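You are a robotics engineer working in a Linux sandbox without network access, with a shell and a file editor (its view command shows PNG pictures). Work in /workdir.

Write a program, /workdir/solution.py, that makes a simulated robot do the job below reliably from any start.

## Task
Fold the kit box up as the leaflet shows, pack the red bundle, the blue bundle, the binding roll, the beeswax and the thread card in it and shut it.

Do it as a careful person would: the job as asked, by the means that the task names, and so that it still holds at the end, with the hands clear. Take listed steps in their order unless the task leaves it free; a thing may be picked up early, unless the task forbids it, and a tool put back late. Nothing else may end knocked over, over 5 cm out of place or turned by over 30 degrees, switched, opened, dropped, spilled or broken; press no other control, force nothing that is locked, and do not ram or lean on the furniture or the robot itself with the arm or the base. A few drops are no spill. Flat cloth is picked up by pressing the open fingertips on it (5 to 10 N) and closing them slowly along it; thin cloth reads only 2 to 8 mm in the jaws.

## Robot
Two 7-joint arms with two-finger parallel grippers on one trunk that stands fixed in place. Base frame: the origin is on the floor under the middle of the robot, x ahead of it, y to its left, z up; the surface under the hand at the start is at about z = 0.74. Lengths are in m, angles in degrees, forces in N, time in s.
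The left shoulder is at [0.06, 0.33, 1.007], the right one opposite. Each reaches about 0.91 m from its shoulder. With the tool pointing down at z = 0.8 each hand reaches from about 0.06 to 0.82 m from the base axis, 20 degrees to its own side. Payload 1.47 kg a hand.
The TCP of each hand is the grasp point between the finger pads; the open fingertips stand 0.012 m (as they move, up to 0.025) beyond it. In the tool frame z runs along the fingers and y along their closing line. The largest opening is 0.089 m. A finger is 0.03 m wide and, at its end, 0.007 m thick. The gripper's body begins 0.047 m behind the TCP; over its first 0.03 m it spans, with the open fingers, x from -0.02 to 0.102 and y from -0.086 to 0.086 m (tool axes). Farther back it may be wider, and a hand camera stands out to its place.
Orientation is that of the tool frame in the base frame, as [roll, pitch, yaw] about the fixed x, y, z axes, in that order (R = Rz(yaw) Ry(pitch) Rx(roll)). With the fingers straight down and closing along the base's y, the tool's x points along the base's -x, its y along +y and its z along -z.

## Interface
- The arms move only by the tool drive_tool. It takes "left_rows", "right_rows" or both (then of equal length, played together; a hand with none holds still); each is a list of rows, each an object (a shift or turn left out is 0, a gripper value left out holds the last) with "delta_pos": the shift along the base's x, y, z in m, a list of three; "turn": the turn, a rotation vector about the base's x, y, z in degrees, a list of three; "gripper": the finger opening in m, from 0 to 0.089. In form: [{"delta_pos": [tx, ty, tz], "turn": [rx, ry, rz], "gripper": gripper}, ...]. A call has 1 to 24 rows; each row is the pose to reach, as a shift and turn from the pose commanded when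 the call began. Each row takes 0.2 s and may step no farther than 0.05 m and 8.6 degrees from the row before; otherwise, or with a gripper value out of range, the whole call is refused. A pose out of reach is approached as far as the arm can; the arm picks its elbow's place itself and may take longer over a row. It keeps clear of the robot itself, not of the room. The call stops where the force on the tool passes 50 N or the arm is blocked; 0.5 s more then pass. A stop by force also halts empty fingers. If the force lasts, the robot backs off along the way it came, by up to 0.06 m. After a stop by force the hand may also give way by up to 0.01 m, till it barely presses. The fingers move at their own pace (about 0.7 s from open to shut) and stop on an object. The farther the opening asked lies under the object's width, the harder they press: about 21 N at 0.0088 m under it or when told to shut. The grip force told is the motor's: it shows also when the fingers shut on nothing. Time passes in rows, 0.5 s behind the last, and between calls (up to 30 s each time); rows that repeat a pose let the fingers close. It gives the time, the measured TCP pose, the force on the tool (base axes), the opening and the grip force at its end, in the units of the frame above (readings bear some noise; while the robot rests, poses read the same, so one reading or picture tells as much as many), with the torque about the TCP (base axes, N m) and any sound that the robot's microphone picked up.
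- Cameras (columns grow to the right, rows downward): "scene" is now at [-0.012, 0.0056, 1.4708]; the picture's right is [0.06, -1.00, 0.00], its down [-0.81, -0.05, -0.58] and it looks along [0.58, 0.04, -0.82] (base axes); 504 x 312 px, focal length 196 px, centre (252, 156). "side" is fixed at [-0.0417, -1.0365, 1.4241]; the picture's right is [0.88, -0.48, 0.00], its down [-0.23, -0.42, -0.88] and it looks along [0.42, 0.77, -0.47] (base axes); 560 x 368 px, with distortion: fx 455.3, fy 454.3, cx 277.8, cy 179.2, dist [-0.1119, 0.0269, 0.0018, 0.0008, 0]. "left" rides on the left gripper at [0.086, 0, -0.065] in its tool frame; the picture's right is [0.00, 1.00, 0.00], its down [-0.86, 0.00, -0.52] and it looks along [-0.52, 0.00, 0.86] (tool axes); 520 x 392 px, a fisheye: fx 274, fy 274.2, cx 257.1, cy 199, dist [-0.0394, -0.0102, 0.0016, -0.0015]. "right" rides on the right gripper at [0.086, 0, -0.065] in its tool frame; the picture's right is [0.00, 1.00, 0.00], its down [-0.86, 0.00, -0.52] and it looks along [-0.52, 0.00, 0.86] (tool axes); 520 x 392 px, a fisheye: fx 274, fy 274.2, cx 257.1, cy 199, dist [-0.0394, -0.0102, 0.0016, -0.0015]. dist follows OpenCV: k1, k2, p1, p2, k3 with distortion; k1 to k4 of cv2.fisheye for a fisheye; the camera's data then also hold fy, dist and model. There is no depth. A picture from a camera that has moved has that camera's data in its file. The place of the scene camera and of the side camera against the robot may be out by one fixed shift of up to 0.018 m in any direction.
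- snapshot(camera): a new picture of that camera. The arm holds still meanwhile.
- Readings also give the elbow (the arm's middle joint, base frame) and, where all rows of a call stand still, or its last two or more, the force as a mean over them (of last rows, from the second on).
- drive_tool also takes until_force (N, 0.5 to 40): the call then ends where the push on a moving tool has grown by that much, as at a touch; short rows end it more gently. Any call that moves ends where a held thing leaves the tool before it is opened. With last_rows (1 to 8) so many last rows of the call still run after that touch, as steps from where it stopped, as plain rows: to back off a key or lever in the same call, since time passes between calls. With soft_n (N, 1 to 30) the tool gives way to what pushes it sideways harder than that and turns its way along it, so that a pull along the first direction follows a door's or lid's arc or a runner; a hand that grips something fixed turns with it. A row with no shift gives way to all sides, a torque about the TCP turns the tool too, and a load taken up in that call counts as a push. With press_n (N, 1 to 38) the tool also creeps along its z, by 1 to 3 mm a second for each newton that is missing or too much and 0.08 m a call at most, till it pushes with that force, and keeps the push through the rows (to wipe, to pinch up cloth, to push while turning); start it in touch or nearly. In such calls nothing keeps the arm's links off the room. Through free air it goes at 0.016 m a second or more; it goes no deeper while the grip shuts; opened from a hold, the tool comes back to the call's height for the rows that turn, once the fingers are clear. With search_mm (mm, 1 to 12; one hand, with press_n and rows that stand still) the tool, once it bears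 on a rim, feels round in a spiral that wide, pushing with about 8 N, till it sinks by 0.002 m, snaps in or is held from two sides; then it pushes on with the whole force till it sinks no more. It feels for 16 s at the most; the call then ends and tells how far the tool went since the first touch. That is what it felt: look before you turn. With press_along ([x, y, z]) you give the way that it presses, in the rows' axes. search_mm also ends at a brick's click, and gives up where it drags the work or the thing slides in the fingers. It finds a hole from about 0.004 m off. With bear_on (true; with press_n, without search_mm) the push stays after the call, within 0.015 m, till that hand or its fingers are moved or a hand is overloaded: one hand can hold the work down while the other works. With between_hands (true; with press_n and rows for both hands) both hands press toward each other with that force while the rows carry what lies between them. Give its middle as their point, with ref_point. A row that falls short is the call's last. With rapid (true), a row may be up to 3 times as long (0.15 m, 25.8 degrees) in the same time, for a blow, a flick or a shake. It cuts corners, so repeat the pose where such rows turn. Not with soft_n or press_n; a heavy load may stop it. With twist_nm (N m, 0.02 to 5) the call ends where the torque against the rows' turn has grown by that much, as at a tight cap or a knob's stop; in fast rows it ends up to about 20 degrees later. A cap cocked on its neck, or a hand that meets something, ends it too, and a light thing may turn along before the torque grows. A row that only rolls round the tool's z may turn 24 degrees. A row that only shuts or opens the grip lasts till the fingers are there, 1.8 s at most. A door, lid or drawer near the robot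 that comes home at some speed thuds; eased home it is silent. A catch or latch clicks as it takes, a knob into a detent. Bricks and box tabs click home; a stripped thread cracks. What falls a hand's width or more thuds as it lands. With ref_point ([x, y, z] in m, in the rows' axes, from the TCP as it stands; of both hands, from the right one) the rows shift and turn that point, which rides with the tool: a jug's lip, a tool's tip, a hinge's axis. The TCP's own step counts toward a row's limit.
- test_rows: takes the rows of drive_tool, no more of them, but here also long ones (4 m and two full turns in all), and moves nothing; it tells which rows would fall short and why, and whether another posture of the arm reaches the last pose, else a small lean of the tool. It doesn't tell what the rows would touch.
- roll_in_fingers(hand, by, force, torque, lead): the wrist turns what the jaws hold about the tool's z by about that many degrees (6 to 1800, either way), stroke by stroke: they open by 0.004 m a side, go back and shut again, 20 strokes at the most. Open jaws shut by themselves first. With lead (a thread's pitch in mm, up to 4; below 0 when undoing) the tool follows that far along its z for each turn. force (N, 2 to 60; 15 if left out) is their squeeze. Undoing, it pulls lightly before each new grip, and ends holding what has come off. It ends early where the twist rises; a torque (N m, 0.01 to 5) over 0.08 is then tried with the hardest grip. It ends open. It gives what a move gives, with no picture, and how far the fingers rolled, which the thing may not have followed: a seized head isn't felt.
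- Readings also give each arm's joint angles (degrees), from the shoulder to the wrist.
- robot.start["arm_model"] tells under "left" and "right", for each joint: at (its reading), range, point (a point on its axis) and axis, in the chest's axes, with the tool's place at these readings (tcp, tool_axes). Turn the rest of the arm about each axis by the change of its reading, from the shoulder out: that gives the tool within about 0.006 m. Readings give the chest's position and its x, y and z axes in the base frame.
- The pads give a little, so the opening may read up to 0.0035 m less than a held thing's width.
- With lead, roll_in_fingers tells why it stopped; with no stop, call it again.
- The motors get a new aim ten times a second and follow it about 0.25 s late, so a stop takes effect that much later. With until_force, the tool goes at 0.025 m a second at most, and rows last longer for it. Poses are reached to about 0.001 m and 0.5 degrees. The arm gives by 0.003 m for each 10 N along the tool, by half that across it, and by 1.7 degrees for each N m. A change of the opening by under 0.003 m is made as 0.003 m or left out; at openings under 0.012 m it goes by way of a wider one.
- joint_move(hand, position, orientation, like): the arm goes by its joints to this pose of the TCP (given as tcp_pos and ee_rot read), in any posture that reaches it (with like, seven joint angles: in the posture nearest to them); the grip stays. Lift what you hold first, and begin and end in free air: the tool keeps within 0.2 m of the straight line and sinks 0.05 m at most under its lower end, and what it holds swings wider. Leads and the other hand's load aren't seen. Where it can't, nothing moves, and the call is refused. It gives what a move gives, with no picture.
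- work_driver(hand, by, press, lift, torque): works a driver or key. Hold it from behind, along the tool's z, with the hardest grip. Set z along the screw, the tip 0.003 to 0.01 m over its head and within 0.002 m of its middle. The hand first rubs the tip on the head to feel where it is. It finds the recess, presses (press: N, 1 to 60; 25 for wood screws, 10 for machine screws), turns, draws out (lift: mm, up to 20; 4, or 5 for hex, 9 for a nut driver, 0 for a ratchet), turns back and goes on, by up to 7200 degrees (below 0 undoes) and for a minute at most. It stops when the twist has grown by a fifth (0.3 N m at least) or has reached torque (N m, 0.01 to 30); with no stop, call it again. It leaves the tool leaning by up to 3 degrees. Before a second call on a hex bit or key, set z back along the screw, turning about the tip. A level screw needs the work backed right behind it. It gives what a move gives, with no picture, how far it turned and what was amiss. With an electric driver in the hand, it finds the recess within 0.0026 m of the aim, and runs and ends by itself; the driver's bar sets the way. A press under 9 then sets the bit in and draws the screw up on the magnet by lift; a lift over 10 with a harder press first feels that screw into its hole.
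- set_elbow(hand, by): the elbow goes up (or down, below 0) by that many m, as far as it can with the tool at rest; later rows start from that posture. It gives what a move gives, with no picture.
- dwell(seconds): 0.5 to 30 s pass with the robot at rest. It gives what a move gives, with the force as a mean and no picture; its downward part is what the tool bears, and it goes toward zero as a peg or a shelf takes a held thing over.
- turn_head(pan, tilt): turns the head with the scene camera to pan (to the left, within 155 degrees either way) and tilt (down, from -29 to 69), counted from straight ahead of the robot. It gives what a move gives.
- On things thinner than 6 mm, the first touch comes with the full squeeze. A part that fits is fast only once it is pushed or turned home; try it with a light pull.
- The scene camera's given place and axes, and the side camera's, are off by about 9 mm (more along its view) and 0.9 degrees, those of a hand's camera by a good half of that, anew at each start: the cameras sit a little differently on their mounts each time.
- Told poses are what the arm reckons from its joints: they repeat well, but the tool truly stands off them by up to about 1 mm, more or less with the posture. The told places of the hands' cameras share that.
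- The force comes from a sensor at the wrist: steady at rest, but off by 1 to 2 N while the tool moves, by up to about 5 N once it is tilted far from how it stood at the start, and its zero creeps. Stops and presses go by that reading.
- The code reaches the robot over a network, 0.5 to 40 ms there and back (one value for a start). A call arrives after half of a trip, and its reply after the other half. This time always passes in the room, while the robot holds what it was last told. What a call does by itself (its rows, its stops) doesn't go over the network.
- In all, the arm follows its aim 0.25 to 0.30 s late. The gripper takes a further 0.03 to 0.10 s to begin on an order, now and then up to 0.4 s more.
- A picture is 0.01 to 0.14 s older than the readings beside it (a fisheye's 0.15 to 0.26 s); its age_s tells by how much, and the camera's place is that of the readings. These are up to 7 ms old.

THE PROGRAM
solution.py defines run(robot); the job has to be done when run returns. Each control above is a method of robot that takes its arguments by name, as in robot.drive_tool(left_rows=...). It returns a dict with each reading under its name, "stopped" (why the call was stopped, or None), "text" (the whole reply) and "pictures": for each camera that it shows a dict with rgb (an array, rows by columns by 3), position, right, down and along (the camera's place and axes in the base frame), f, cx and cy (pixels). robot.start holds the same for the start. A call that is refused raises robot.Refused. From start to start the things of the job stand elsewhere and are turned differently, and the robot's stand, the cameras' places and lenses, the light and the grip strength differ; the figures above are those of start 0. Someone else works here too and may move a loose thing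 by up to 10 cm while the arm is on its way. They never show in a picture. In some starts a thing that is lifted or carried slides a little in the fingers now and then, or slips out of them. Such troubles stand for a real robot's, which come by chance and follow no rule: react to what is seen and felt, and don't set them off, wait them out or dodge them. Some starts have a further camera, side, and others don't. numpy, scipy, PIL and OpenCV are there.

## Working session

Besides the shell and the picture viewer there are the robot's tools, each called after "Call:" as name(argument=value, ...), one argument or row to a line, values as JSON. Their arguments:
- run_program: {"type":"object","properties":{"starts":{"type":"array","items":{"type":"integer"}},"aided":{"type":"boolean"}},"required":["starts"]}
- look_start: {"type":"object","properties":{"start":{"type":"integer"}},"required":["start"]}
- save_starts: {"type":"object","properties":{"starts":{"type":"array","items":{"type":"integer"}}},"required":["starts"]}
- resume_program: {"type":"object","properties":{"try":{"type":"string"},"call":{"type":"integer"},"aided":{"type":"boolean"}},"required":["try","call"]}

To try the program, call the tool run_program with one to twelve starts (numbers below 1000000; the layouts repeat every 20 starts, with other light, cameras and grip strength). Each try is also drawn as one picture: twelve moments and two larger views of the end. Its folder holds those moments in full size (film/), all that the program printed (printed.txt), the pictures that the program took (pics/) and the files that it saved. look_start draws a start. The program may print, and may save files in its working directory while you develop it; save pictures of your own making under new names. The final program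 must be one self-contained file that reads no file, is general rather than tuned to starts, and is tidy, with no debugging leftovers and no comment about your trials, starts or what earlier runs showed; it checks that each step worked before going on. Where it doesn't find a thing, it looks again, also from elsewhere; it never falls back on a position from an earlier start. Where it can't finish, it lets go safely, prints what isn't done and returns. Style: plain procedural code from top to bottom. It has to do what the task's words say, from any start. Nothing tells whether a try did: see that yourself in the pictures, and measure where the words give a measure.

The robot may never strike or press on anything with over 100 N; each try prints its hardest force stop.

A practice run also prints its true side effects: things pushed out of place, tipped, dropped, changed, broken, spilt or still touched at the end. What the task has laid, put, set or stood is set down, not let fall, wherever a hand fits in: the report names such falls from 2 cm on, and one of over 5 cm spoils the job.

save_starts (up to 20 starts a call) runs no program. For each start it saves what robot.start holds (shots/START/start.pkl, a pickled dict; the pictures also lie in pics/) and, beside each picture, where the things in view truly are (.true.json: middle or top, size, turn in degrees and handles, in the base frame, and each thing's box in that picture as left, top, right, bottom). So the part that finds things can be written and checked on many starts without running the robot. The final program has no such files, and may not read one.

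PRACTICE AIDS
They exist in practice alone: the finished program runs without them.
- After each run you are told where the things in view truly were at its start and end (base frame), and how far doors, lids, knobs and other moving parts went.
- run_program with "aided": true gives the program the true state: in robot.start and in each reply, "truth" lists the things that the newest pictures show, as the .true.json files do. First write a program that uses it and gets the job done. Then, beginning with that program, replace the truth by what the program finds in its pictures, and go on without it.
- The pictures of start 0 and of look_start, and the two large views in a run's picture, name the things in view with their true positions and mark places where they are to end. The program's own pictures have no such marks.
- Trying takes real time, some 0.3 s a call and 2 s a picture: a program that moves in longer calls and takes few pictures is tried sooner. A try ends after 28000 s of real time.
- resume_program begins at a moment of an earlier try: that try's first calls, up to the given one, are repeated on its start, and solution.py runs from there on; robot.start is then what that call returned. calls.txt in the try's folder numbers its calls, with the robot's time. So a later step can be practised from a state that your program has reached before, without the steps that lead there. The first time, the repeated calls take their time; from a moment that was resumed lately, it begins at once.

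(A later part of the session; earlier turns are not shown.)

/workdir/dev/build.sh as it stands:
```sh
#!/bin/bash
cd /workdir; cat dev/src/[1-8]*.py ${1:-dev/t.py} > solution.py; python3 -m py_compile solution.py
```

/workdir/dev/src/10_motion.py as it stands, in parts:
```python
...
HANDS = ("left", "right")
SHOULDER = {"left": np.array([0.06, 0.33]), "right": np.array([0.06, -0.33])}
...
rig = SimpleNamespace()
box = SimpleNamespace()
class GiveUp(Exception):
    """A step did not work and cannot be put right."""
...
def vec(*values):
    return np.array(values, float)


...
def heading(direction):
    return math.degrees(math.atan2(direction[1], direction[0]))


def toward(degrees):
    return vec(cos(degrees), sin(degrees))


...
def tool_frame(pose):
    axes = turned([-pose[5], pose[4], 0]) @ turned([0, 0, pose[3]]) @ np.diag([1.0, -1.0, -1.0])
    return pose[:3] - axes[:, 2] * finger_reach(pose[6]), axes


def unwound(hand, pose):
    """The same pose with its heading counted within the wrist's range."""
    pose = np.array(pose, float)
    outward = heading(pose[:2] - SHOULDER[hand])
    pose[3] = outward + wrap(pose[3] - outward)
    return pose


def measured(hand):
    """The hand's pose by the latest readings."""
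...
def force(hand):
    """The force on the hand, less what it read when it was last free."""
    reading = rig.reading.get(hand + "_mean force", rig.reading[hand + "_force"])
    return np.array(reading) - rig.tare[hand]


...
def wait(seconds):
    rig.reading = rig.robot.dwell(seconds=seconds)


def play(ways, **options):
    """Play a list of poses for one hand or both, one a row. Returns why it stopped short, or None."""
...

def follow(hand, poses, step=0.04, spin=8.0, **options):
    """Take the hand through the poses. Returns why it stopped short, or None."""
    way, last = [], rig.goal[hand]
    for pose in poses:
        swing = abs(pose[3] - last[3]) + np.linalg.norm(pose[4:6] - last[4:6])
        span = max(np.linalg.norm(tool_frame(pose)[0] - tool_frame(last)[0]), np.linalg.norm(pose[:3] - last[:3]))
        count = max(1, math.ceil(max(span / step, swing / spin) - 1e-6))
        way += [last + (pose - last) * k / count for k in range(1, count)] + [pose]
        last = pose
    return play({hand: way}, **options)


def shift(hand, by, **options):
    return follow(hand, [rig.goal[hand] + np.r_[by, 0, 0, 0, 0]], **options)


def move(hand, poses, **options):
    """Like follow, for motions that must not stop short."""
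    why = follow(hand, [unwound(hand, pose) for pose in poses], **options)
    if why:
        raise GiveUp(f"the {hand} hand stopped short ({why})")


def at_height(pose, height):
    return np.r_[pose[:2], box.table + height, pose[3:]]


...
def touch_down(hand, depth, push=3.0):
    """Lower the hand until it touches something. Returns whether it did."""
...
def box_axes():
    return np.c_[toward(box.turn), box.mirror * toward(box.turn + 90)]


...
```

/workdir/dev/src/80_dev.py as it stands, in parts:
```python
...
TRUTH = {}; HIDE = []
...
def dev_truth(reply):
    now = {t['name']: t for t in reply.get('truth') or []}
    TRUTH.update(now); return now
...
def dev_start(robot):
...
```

View /workdir/pics/v.png

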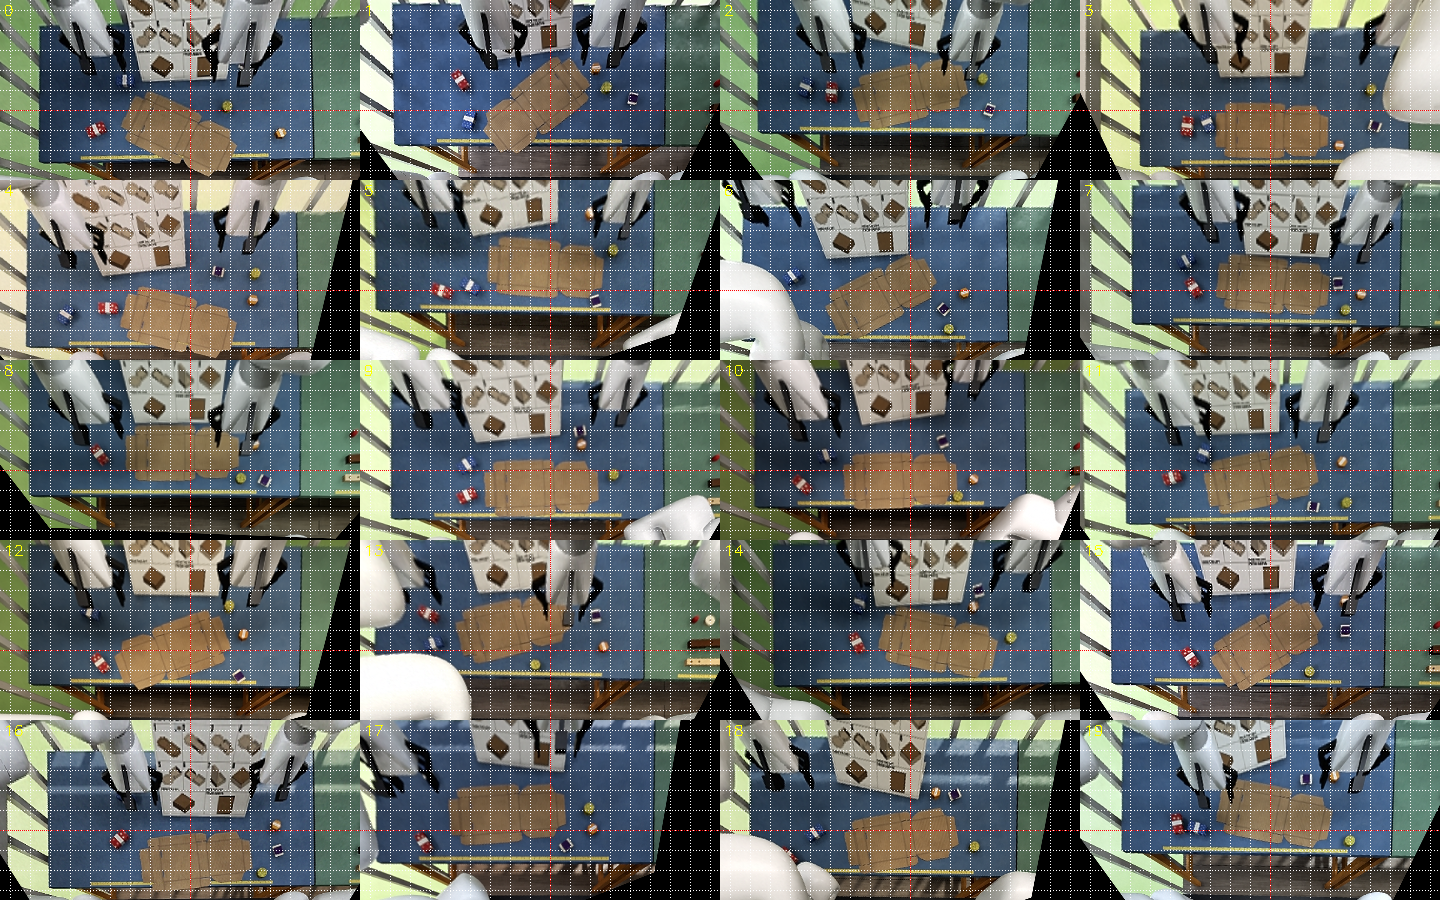

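```bash
cd /workdir && ls shots/*/pics/*side.png | wc -l; python3 dev/view.py $(ls shots/{0,9,16,4,6,7,8}/pics/*side.png 2>/dev/null | head -4) -c 2 -s 1.3; grep -n "fold_ear" runs/019_start9/solution.py runs/018_start9/solution.py | grep -v def; sed -n '/^def run/,$p' runs/019_start9/solution.py; sed -n '/^def run/,$p' runs/017_start9/solution.py;  sed -n '/^def run/,$p' runs/018_start9/solution.py
```

```text
20
runs/019_start9/solution.py:392:    for s in (1, -1): fold_ear(F, s, 1, -90)
runs/019_start9/solution.py:397:    for s in (1, -1): fold_ear(K, s, -1, 90)
def run(robot):
    dev_start(robot)
    F, K = box.front_hand, box.lid_hand
    fold_side(K, F, -1)
    travel(K, at(vec(-0.1, -0.2, 0.12), 90))
    let_go(F); travel(F, at(vec(0, 0.2, 0.12), -90))
    hold(K, vec(0, -0.05), 90, (0, -20), 15); dev_locate()
    for s in (1, -1): fold_ear(F, s, 1, -90)
    dev_angles(F)
    travel(F, at(vec(0, 0.2, 0.12), -90))
    let_go(K); travel(K, at(vec(0, -0.2, 0.12), 90))
    hold(F, vec(0, 0.05), -90, (0, 20), 15); dev_locate()
    for s in (1, -1): fold_ear(K, s, -1, 90)
    travel(K, at(vec(0, -0.25, 0.2), 90)); let_go(F); travel(F, at(vec(0, 0.25, 0.2), -90)); 
    dev_angles(F, K, 'scene', 'side')
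def run(robot):
    dev_start(robot)
    F, K = box.front_hand, box.lid_hand
    drag_blank(vec(0.48, 0.06), -20); dev_locate(); dev_angles()
    drag_blank(vec(0.445, 0.10), 0); dev_locate(); dev_angles()
    fold_side(F, K, 1)
    travel(F, at(vec(0.1, 0.2, 0.12), -90))
    let_go(K); travel(K, at(vec(-0.16, -0.1, 0.12), 90))
    fold_side(K, F, -1)
    travel(K, at(vec(-0.1, -0.2, 0.12), 90))
    let_go(F); travel(F, at(vec(0, 0.2, 0.12), -90))
    hold(K, vec(0, -0.05), 90, (0, -20), 15, 0.07); dev_locate()
    for s in (1, -1): fold_ear(F, s, 1, -90)
    dev_angles(F)
    travel(F, at(vec(0, 0.2, 0.12), -90))
    let_go(K); travel(K, at(vec(0, -0.2, 0.12), 90))
    hold(F, vec(0, 0.05), -90, (0, 20), 15, 0.07); dev_locate()
    for s in (1, -1): fold_ear(K, s, -1, 90)
    travel(K, at(vec(0, -0.25, 0.2), 90)); let_go(F); travel(F, at(vec(0, 0.25, 0.2), -90)); 
    dev_angles(F, K, 'scene', 'side')
def run(robot):
    dev_start(robot)
    F, K = box.front_hand, box.lid_hand
    dev_log('s', K); dev_log('   hold', F)
    out = vec(-1, 0); inward = -in_base(out); length = 0.0485
    start = rig.goal[K]
    for a in (2,4,6,8,10,13,16,20,25,30,40):
        move(K, [start + np.r_[inward * length * (1 - cos(a)) + UP * (length - 0.002) * sin(a), 0, 0, 0, 0]])
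        dev_log(f'a{a}', K); dev_log('   hold', F); dev_angles(K)
```

View /workdir/pics/v.png

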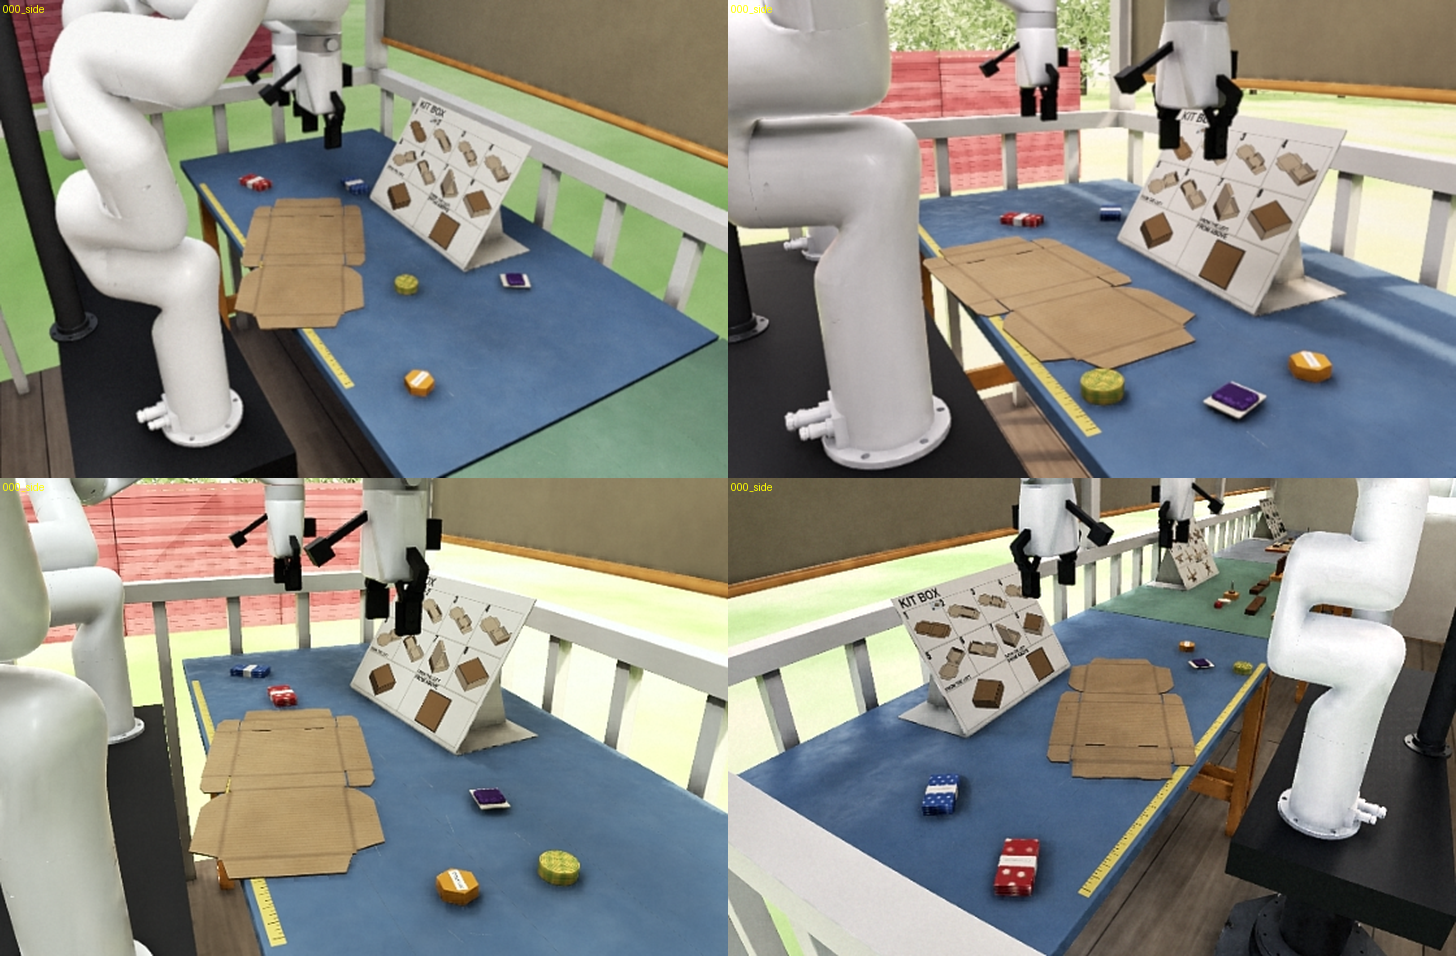

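```bash
cd /workdir
python3 - <<'EOF'
p='/workdir/dev/src/10_motion.py'
s=open(p).read()
old=s[s.index('def follow(hand'):s.index('def shift(hand')]
new='''def stepped(last, poses, step=0.04, spin=8.0):
    """The poses, with as many put in between as the rows' limits ask for."""
    way = []
    for pose in poses:
        swing = abs(pose[3] - last[3]) + np.linalg.norm(pose[4:6] - last[4:6])
        span = max(np.linalg.norm(tool_frame(pose)[0] - tool_frame(last)[0]), np.linalg.norm(pose[:3] - last[:3]))
        count = max(1, math.ceil(max(span / step, swing / spin) - 1e-6))
        way += [last + (pose - last) * k / count for k in range(1, count)] + [pose]
        last = pose
    return way


def follow(hand, poses, step=0.04, **options):
    """Take the hand through the poses. Returns why it stopped short, or None."""
    return play({hand: stepped(rig.goal[hand], poses, step)}, **options)


def move_both(poses):
    """Take each hand to its pose, both at once."""
    ways = {hand: stepped(rig.goal[hand], [unwound(hand, pose)]) for hand, pose in poses.items()}
    count = max(map(len, ways.values()))
    why = play({hand: way + way[-1:] * (count - len(way)) for hand, way in ways.items()})
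    if why:
        raise GiveUp(f"the hands stopped short ({why})")


'''
s=s.replace(old,new)
open(p,'w').write(s)
EOF
cat > dev/t.py <<'EOF'
import pickle
def run(robot):
    dev_start(robot)
    print({h: np.round(rig.goal[h], 2) for h in HANDS})
    data = []
    def snap(tag, hands=HANDS):
        wait(0.6)
        for h in hands:
            r = robot.snapshot(camera=h); dev_truth(r)
            data.append(dict(tag=tag, hand=h, view=r['pictures'][h], pose=measured(h), truth=r['truth']))
    S = {'left': 1, 'right': -1}
    try:
        move_both({h: np.r_[0.42, 0.07 + 0.3 * S[h], 1.02, rig.goal[h][3], 0, 0, 0] for h in HANDS})
        move_both({h: vec(0.50, 0.07 + 0.45 * S[h], 1.0, -90 * S[h], 0, -8 * S[h], 0) for h in HANDS}); snap('survey')
        move_both({h: vec(0.50, 0.07 + 0.17 * S[h], 1.0, -90 * S[h], 0, 8 * S[h], 0) for h in HANDS}); snap('survey')
        c = box.middle + box_axes() @ vec(0, -0.083); ax = toward(box.turn + 90)
        for b, z in ((-90, 0.87), (0, 0.91), (80, 0.87)):
            move_both({h: np.r_[c + 0.16 * S[h] * ax, z, b * S[h], 0, 4 * S[h], 0] for h in HANDS}); snap('calib')
            print([rig.reading[h + '_elbow'] for h in HANDS])
        move_both({h: np.r_[c + 0.17 * S[h] * ax, 0.76, 0, 0, 0, 0] for h in HANDS})
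        for h in HANDS:
            touch_down(h, 0.03); print('touch', h, rig.goal[h][2], force(h))
        move_both({h: at_height(rig.goal[h], 0.16) for h in HANDS})
        move_both({h: vec(0.42, 0.07 + 0.33 * S[h], 0.92, 0, 0, 0, 0) for h in HANDS})
        for n in ('red bundle', 'blue bundle', 'binding roll', 'beeswax', 'thread card'):
            if n not in TRUTH: print('unseen', n); continue
            t = vec(*TRUTH[n]['centre'][:2]); h = 'left' if t[1] > 0.15 else 'right'
            d = t - SHOULDER[h]; r = np.linalg.norm(d); over = max(0, r - 0.68)
            move(h, [np.r_[t - d / r * over, 0.90, heading(d), -d / r * math.degrees(math.atan2(over, 0.16)), 0]])
            snap(n, [h])
    finally:
        pickle.dump(dict(data=data, truth=TRUTH), open('data.pkl', 'wb'))
EOF
dev/build.sh
```

```text
(no output)
```

Call:
run_program(
  starts=[20,21,22],
  aided=true,
)

```text
start 20: the program ran to its end; ended at 61 s after 46 calls; force stops 0; side effects: none; picture: runs/038_start20/film.png
truly, at the start (base frame, m): kit box middle [0.439, 0.138, 0.741], turned 154.0 degrees; red bundle middle [0.43, 0.472, 0.749], turned 112.0 degrees; kit box inside top [0.439, 0.137, 0.743], turned 154.0 degrees; blue bundle middle [0.671, 0.326, 0.749], turned -91.0 degrees; binding roll middle [0.53, -0.173, 0.75], turned -59.0 degrees; beeswax middle [0.395, -0.43, 0.749], turned 24.0 degrees; thread card middle [0.744, -0.265, 0.748], turned -120.0 degrees; kit box left lid wing middle [0.431, -0.123, 0.741], turned to 0.0 degrees (shut 90.0, open 0.0); kit box lid middle [0.337, -0.075, 0.741], turned to 0.0 degrees (shut 90.0, open 0.0); kit box left back ear middle [0.491, -0.02, 0.741], turned to 0.0 degrees (shut 90.0, open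 0.0); kit box right side middle [0.335, 0.189, 0.741], turned to 0.0 degrees (shut 90.0, open 0.0); kit box front wall middle [0.492, 0.247, 0.741], turned to -0.0 degrees (shut 90.0, open 0.0); kit box lid flap middle [0.288, -0.175, 0.741], turned to 0.0 degrees (shut 90.0, open 0.0); kit box wall top middle [0.504, 0.272, 0.741], turned to -0.0 degrees (shut 90.0, open 0.0); kit box right front ear middle [0.389, 0.299, 0.741], turned to -0.0 degrees (shut 90.0, open 0.0); kit box left side middle [0.544, 0.088, 0.741], turned to 0.0 degrees (shut 90.0, open 0.0)
truly, at the end (base frame, m): kit box middle [0.44, 0.138, 0.742], turned 154.0 degrees; red bundle middle [0.43, 0.472, 0.749], turned 112.0 degrees; kit box inside top [0.439, 0.137, 0.743], turned 154.0 degrees; blue bundle middle [0.671, 0.326, 0.749], turned -91.0 degrees; binding roll middle [0.53, -0.173, 0.75], turned -59.0 degrees; beeswax middle [0.395, -0.43, 0.749], turned 24.0 degrees; thread card middle [0.744, -0.265, 0.748], turned -120.0 degrees; kit box left front ear middle [0.597, 0.198, 0.742], turned to 0.0 degrees (shut 90.0, open 0.0); kit box inner wall middle [0.516, 0.296, 0.742], turned to -0.0 degrees (shut 90.0, open 0.0); kit box wall top middle [0.504, 0.272, 0.742], turned to -0.0 degrees (shut 90.0, open 0.0); kit box front wall middle [0.492, 0.247, 0.742], turned to 0.0 degrees (shut 90.0, open 0.0); kit box leaflet middle [0.77, 0.034, 0.873], turned -90.0 degrees; kit box left side middle [0.544, 0.088, 0.742], turned to 0.0 degrees (shut 90.0, open 0.0); kit box right front ear middle [0.389, 0.299, 0.742], turned to 0.0 degrees (shut 90.0, open 0.0); kit box left lid wing middle [0.431, -0.123, 0.742], turned to 0.0 degrees (shut 90.0, open 0.0); kit box left back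 ear middle [0.491, -0.02, 0.742], turned to 0.0 degrees (shut 90.0, open 0.0)
truly, parts that move: kit box left lid wing turns from 90 (shut) to 0 (open) degrees: 0 at the start, 0 to 0 on the way, 0 at the end; kit box lid turns from 90 (shut) to 0 (open) degrees: 0 at the start, 0 to 0 on the way, 0 at the end; kit box left back ear turns from 90 (shut) to 0 (open) degrees: 0 at the start, 0 to 0 on the way, 0 at the end; kit box right side turns from 90 (shut) to 0 (open) degrees: 0 at the start, 0 to 0 on the way, 0 at the end; kit box front wall turns from 90 (shut) to 0 (open) degrees: -0 at the start, -0 to -0 on the way, 0 at the end; kit box lid flap turns from 90 (shut) to 0 (open) degrees: 0 at the start, 0 to 0 on the way, 0 at the end; kit box wall top turns from 90 (shut) to 0 (open) degrees: -0 at the start, -0 to -0 on the way, -0 at the end; kit box right front ear turns from 90 (shut) to 0 (open) degrees: -0 at the start, -0 to -0 on the way, 0 at the end
{'left': array([   0.43,    0.17,    1.02, -180.  ,   -0.  ,    0.  ,    0.09]), 'right': array([  0.44,  -0.14,   0.99, 180.2 ,  -0.1 ,   0.1 ,   0.09])}
[[0.0962, 0.3202, 1.3022], [0.067, -0.3802, 1.3001]]
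[[0.08, 0.3208, 1.304], [0.039, -0.379, 1.3002]]
[[0.097, 0.3179, 1.302], [0.0421, -0.3499, 1.303]]
touch left 0.7424413601349978 [-0.45  0.19  1.27]
touch right 0.7421414352494341 [0.09 0.02 0.61]

start 21: the program ran to its end; ended at 64 s after 46 calls; force stops 0; side effects: none; picture: runs/038_start21/film.png
truly, at the start (base frame, m): kit box middle [0.568, -0.009, 0.741], turned 38.0 degrees; red bundle middle [0.636, 0.43, 0.749], turned -144.0 degrees; kit box inside top [0.567, -0.007, 0.743], turned 38.0 degrees; blue bundle middle [0.444, 0.388, 0.749], turned -17.0 degrees; binding roll middle [0.603, -0.293, 0.75], turned 92.0 degrees; beeswax middle [0.696, -0.241, 0.749], turned 93.0 degrees; thread card middle [0.553, -0.428, 0.748], turned -101.0 degrees; kit box lid middle [0.422, 0.177, 0.741], turned to 0.0 degrees (shut 90.0, open 0.0); kit box back wall middle [0.494, 0.086, 0.741], turned to -0.0 degrees (shut 90.0, open 0.0); kit box left lid wing middle [0.337, 0.115, 0.741], turned to 0.0 degrees (shut 90.0, open 0.0); kit box right lid wing middle [0.503, 0.245, 0.741], turned to 0.0 degrees (shut 90.0, open 0.0); kit box left back ear middle [0.403, 0.015, 0.741], turned to 0.0 degrees (shut 90.0, open 0.0); kit box right back ear middle [0.585, 0.157, 0.741], turned to 0.0 degrees (shut 90.0, open 0.0); kit box lid flap middle [0.354, 0.265, 0.741], turned to 0.0 degrees (shut 90.0, open 0.0); kit box left side middle [0.477, -0.08, 0.741], turned to 0.0 degrees (shut 90.0, open 0.0); kit box left front ear middle [0.553, -0.176, 0.741], turned to -0.0 degrees (shut 90.0, open 0.0)
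truly, at the end (base frame, m): kit box middle [0.569, -0.009, 0.742], turned 38.0 degrees; red bundle middle [0.636, 0.43, 0.749], turned -144.0 degrees; kit box inside top [0.568, -0.007, 0.743], turned 38.0 degrees; blue bundle middle [0.444, 0.388, 0.749], turned -17.0 degrees; binding roll middle [0.603, -0.293, 0.75], turned 92.0 degrees; beeswax middle [0.696, -0.241, 0.749], turned 93.0 degrees; thread card middle [0.553, -0.428, 0.748], turned -101.0 degrees; kit box lid flap middle [0.354, 0.265, 0.742], turned to 0.0 degrees (shut 90.0, open 0.0); kit box right lid wing middle [0.504, 0.245, 0.742], turned to 0.0 degrees (shut 90.0, open 0.0); kit box lid middle [0.423, 0.177, 0.741], turned to 0.0 degrees (shut 90.0, open 0.0); kit box left front ear middle [0.553, -0.176, 0.742], turned to 0.0 degrees (shut 90.0, open 0.0); kit box right back ear middle [0.585, 0.157, 0.742], turned to 0.0 degrees (shut 90.0, open 0.0); kit box left lid wing middle [0.338, 0.115, 0.742], turned to 0.0 degrees (shut 90.0, open 0.0); kit box back wall middle [0.494, 0.086, 0.741], turned to -0.0 degrees (shut 90.0, open 0.0); kit box inner wall middle [0.677, -0.146, 0.742], turned to -0.0 degrees (shut 90.0, open 0.0); kit box wall top middle [0.66, -0.125, 0.742], turned to -0.0 degrees (shut 90.0, open 0.0)
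truly, parts that move: kit box lid turns from 90 (shut) to 0 (open) degrees: 0 at the start, 0 to 0 on the way, 0 at the end; kit box back wall turns from 90 (shut) to 0 (open) degrees: -0 at the start, -0 to -0 on the way, -0 at the end; kit box left lid wing turns from 90 (shut) to 0 (open) degrees: 0 at the start, 0 to 0 on the way, 0 at the end; kit box right lid wing turns from 90 (shut) to 0 (open) degrees: 0 at the start, 0 to 0 on the way, 0 at the end; kit box left back ear turns from 90 (shut) to 0 (open) degrees: 0 at the start, 0 to 0 on the way, 0 at the end; kit box right back ear turns from 90 (shut) to 0 (open) degrees: 0 at the start, 0 to 0 on the way, 0 at the end; kit box lid flap turns from 90 (shut) to 0 (open) degrees: 0 at the start, 0 to 0 on the way, 0 at the end; kit box left side turns from 90 (shut) to 0 (open) degrees: 0 at the start, 0 to 0 on the way, 0 at the end
{'left': array([   0.44,    0.14,    0.98, -180.  ,   -0.  ,   -0.  ,    0.09]), 'right': array([  0.43,  -0.18,   1.01, 180.  ,   0.  ,   0.  ,   0.09])}
[[0.0539, 0.328, 1.305], [0.2091, -0.186, 1.221]]
[[0.031, 0.3211, 1.3029], [0.1948, -0.1599, 1.2111]]
[[0.0469, 0.3091, 1.304], [0.1931, -0.1268, 1.179]]
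touch left 0.7424413976922446 [-0.28  0.37  1.15]
touch right 0.742641435249434 [-0.35 -0.33  0.8 ]

start 22: the program ran to its end; ended at 59 s after 46 calls; force stops 0; side effects: none; picture: runs/038_start22/film.png
truly, at the start (base frame, m): kit box middle [0.559, 0.081, 0.741], turned -166.0 degrees; red bundle middle [0.57, 0.393, 0.749], turned -4.0 degrees; kit box inside top [0.559, 0.08, 0.743], turned -166.0 degrees; blue bundle middle [0.592, 0.522, 0.749], turned -22.0 degrees; binding roll middle [0.641, -0.359, 0.75], turned 85.0 degrees; beeswax middle [0.864, -0.249, 0.749], turned 14.0 degrees; thread card middle [0.492, -0.399, 0.748], turned 71.0 degrees; kit box lid flap middle [0.643, -0.256, 0.741], turned to 0.0 degrees (shut 90.0, open 0.0); kit box right lid wing middle [0.514, -0.177, 0.741], turned to 0.0 degrees (shut 90.0, open 0.0); kit box lid middle [0.616, -0.148, 0.741], turned to 0.0 degrees (shut 90.0, open 0.0); kit box left lid wing middle [0.72, -0.126, 0.741], turned to 0.0 degrees (shut 90.0, open 0.0); kit box right back ear middle [0.476, -0.063, 0.741], turned to 0.0 degrees (shut 90.0, open 0.0); kit box back wall middle [0.588, -0.036, 0.741], turned to -0.0 degrees (shut 90.0, open 0.0); kit box right front ear middle [0.417, 0.172, 0.741], turned to -0.0 degrees (shut 90.0, open 0.0); kit box wall top middle [0.523, 0.225, 0.741], turned to -0.0 degrees (shut 90.0, open 0.0); kit box front wall middle [0.53, 0.198, 0.741], turned to -0.0 degrees (shut 90.0, open 0.0)
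truly, at the end (base frame, m): kit box middle [0.56, 0.081, 0.742], turned -166.0 degrees; red bundle middle [0.57, 0.393, 0.749], turned -4.0 degrees; kit box inside top [0.56, 0.08, 0.743], turned -166.0 degrees; blue bundle middle [0.592, 0.522, 0.749], turned -22.0 degrees; binding roll middle [0.641, -0.359, 0.75], turned 85.0 degrees; beeswax middle [0.864, -0.249, 0.749], turned 14.0 degrees; thread card middle [0.492, -0.399, 0.748], turned 71.0 degrees; kit box lid flap middle [0.644, -0.256, 0.742], turned to 0.0 degrees (shut 90.0, open 0.0); kit box right lid wing middle [0.515, -0.177, 0.742], turned to 0.0 degrees (shut 90.0, open 0.0); kit box inner wall middle [0.517, 0.251, 0.742], turned to -0.0 degrees (shut 90.0, open 0.0); kit box lid middle [0.617, -0.148, 0.741], turned to 0.0 degrees (shut 90.0, open 0.0); kit box left front ear middle [0.642, 0.228, 0.742], turned to 0.0 degrees (shut 90.0, open 0.0); kit box wall top middle [0.524, 0.225, 0.742], turned to -0.0 degrees (shut 90.0, open 0.0); kit box front wall middle [0.53, 0.198, 0.742], turned to 0.0 degrees (shut 90.0, open 0.0); kit box right back ear middle [0.477, -0.063, 0.742], turned to 0.0 degrees (shut 90.0, open 0.0); kit box left lid wing middle [0.72, -0.126, 0.742], turned to 0.0 degrees (shut 90.0, open 0.0)
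truly, parts that move: kit box lid flap turns from 90 (shut) to 0 (open) degrees: 0 at the start, 0 to 0 on the way, 0 at the end; kit box right lid wing turns from 90 (shut) to 0 (open) degrees: 0 at the start, 0 to 0 on the way, 0 at the end; kit box lid turns from 90 (shut) to 0 (open) degrees: 0 at the start, 0 to 0 on the way, 0 at the end; kit box left lid wing turns from 90 (shut) to 0 (open) degrees: 0 at the start, 0 to 0 on the way, 0 at the end; kit box right back ear turns from 90 (shut) to 0 (open) degrees: 0 at the start, 0 to 0 on the way, 0 at the end; kit box back wall turns from 90 (shut) to 0 (open) degrees: -0 at the start, -0 to -0 on the way, -0 at the end; kit box right front ear turns from 90 (shut) to 0 (open) degrees: -0 at the start, -0 to -0 on the way, 0 at the end; kit box wall top turns from 90 (shut) to 0 (open) degrees: -0 at the start, -0 to -0 on the way, -0 at the end
{'left': array([   0.46,    0.2 ,    1.05, -179.7 ,    0.1 ,    0.1 ,    0.09]), 'right': array([  0.56,  -0.26,   0.97, 180.  ,  -0.1 ,  -0.1 ,   0.09])}
[[0.1578, 0.276, 1.283], [0.2019, -0.1879, 1.2268]]
[[0.1451, 0.281, 1.288], [0.1932, -0.1588, 1.2119]]
[[0.1519, 0.259, 1.281], [0.196, -0.121, 1.17]]
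touch left 0.7428413976922446 [-0.55  0.27  0.73]
touch right 0.7434415103638703 [ 0.6  -0.11  0.51]
```

```bash
cd /workdir; ls runs | tail -3; cat runs/03[89]*/printed.txt runs/04*/printed.txt
```

```text
038_start20
038_start21
038_start22
{'left': array([   0.43,    0.17,    1.02, -180.  ,   -0.  ,    0.  ,    0.09]), 'right': array([  0.44,  -0.14,   0.99, 180.2 ,  -0.1 ,   0.1 ,   0.09])}
[[0.0962, 0.3202, 1.3022], [0.067, -0.3802, 1.3001]]
[[0.08, 0.3208, 1.304], [0.039, -0.379, 1.3002]]
[[0.097, 0.3179, 1.302], [0.0421, -0.3499, 1.303]]
touch left 0.7424413601349978 [-0.45  0.19  1.27]
touch right 0.7421414352494341 [0.09 0.02 0.61]
{'left': array([   0.44,    0.14,    0.98, -180.  ,   -0.  ,   -0.  ,    0.09]), 'right': array([  0.43,  -0.18,   1.01, 180.  ,   0.  ,   0.  ,   0.09])}
[[0.0539, 0.328, 1.305], [0.2091, -0.186, 1.221]]
[[0.031, 0.3211, 1.3029], [0.1948, -0.1599, 1.2111]]
[[0.0469, 0.3091, 1.304], [0.1931, -0.1268, 1.179]]
touch left 0.7424413976922446 [-0.28  0.37  1.15]
touch right 0.742641435249434 [-0.35 -0.33  0.8 ]
{'left': array([   0.46,    0.2 ,    1.05, -179.7 ,    0.1 ,    0.1 ,    0.09]), 'right': array([  0.56,  -0.26,   0.97, 180.  ,  -0.1 ,  -0.1 ,   0.09])}
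[[0.1578, 0.276, 1.283], [0.2019, -0.1879, 1.2268]]
[[0.1451, 0.281, 1.288], [0.1932, -0.1588, 1.2119]]
[[0.1519, 0.259, 1.281], [0.196, -0.121, 1.17]]
touch left 0.7428413976922446 [-0.55  0.27  0.73]
touch right 0.7434415103638703 [ 0.6  -0.11  0.51]cat: 'runs/04*/printed.txt': No such file or directory
```

```bash
cd /workdir; ls dev dev/src; wc -l dev/src/* dev/*.py
```

```text
dev:
30_fold_v1.py
base.py
build.sh
e1.py
e2.py
fit0.py
mosaic.npy
p.sh
src
t.py
view.py

dev/src:
10_motion.py
30_fold.py
80_dev.py
  228 dev/src/10_motion.py
  291 dev/src/30_fold.py
   52 dev/src/80_dev.py
  291 dev/30_fold_v1.py
   88 dev/base.py
   19 dev/e1.py
   42 dev/e2.py
   52 dev/fit0.py
   32 dev/t.py
   21 dev/view.py
 1116 total
```

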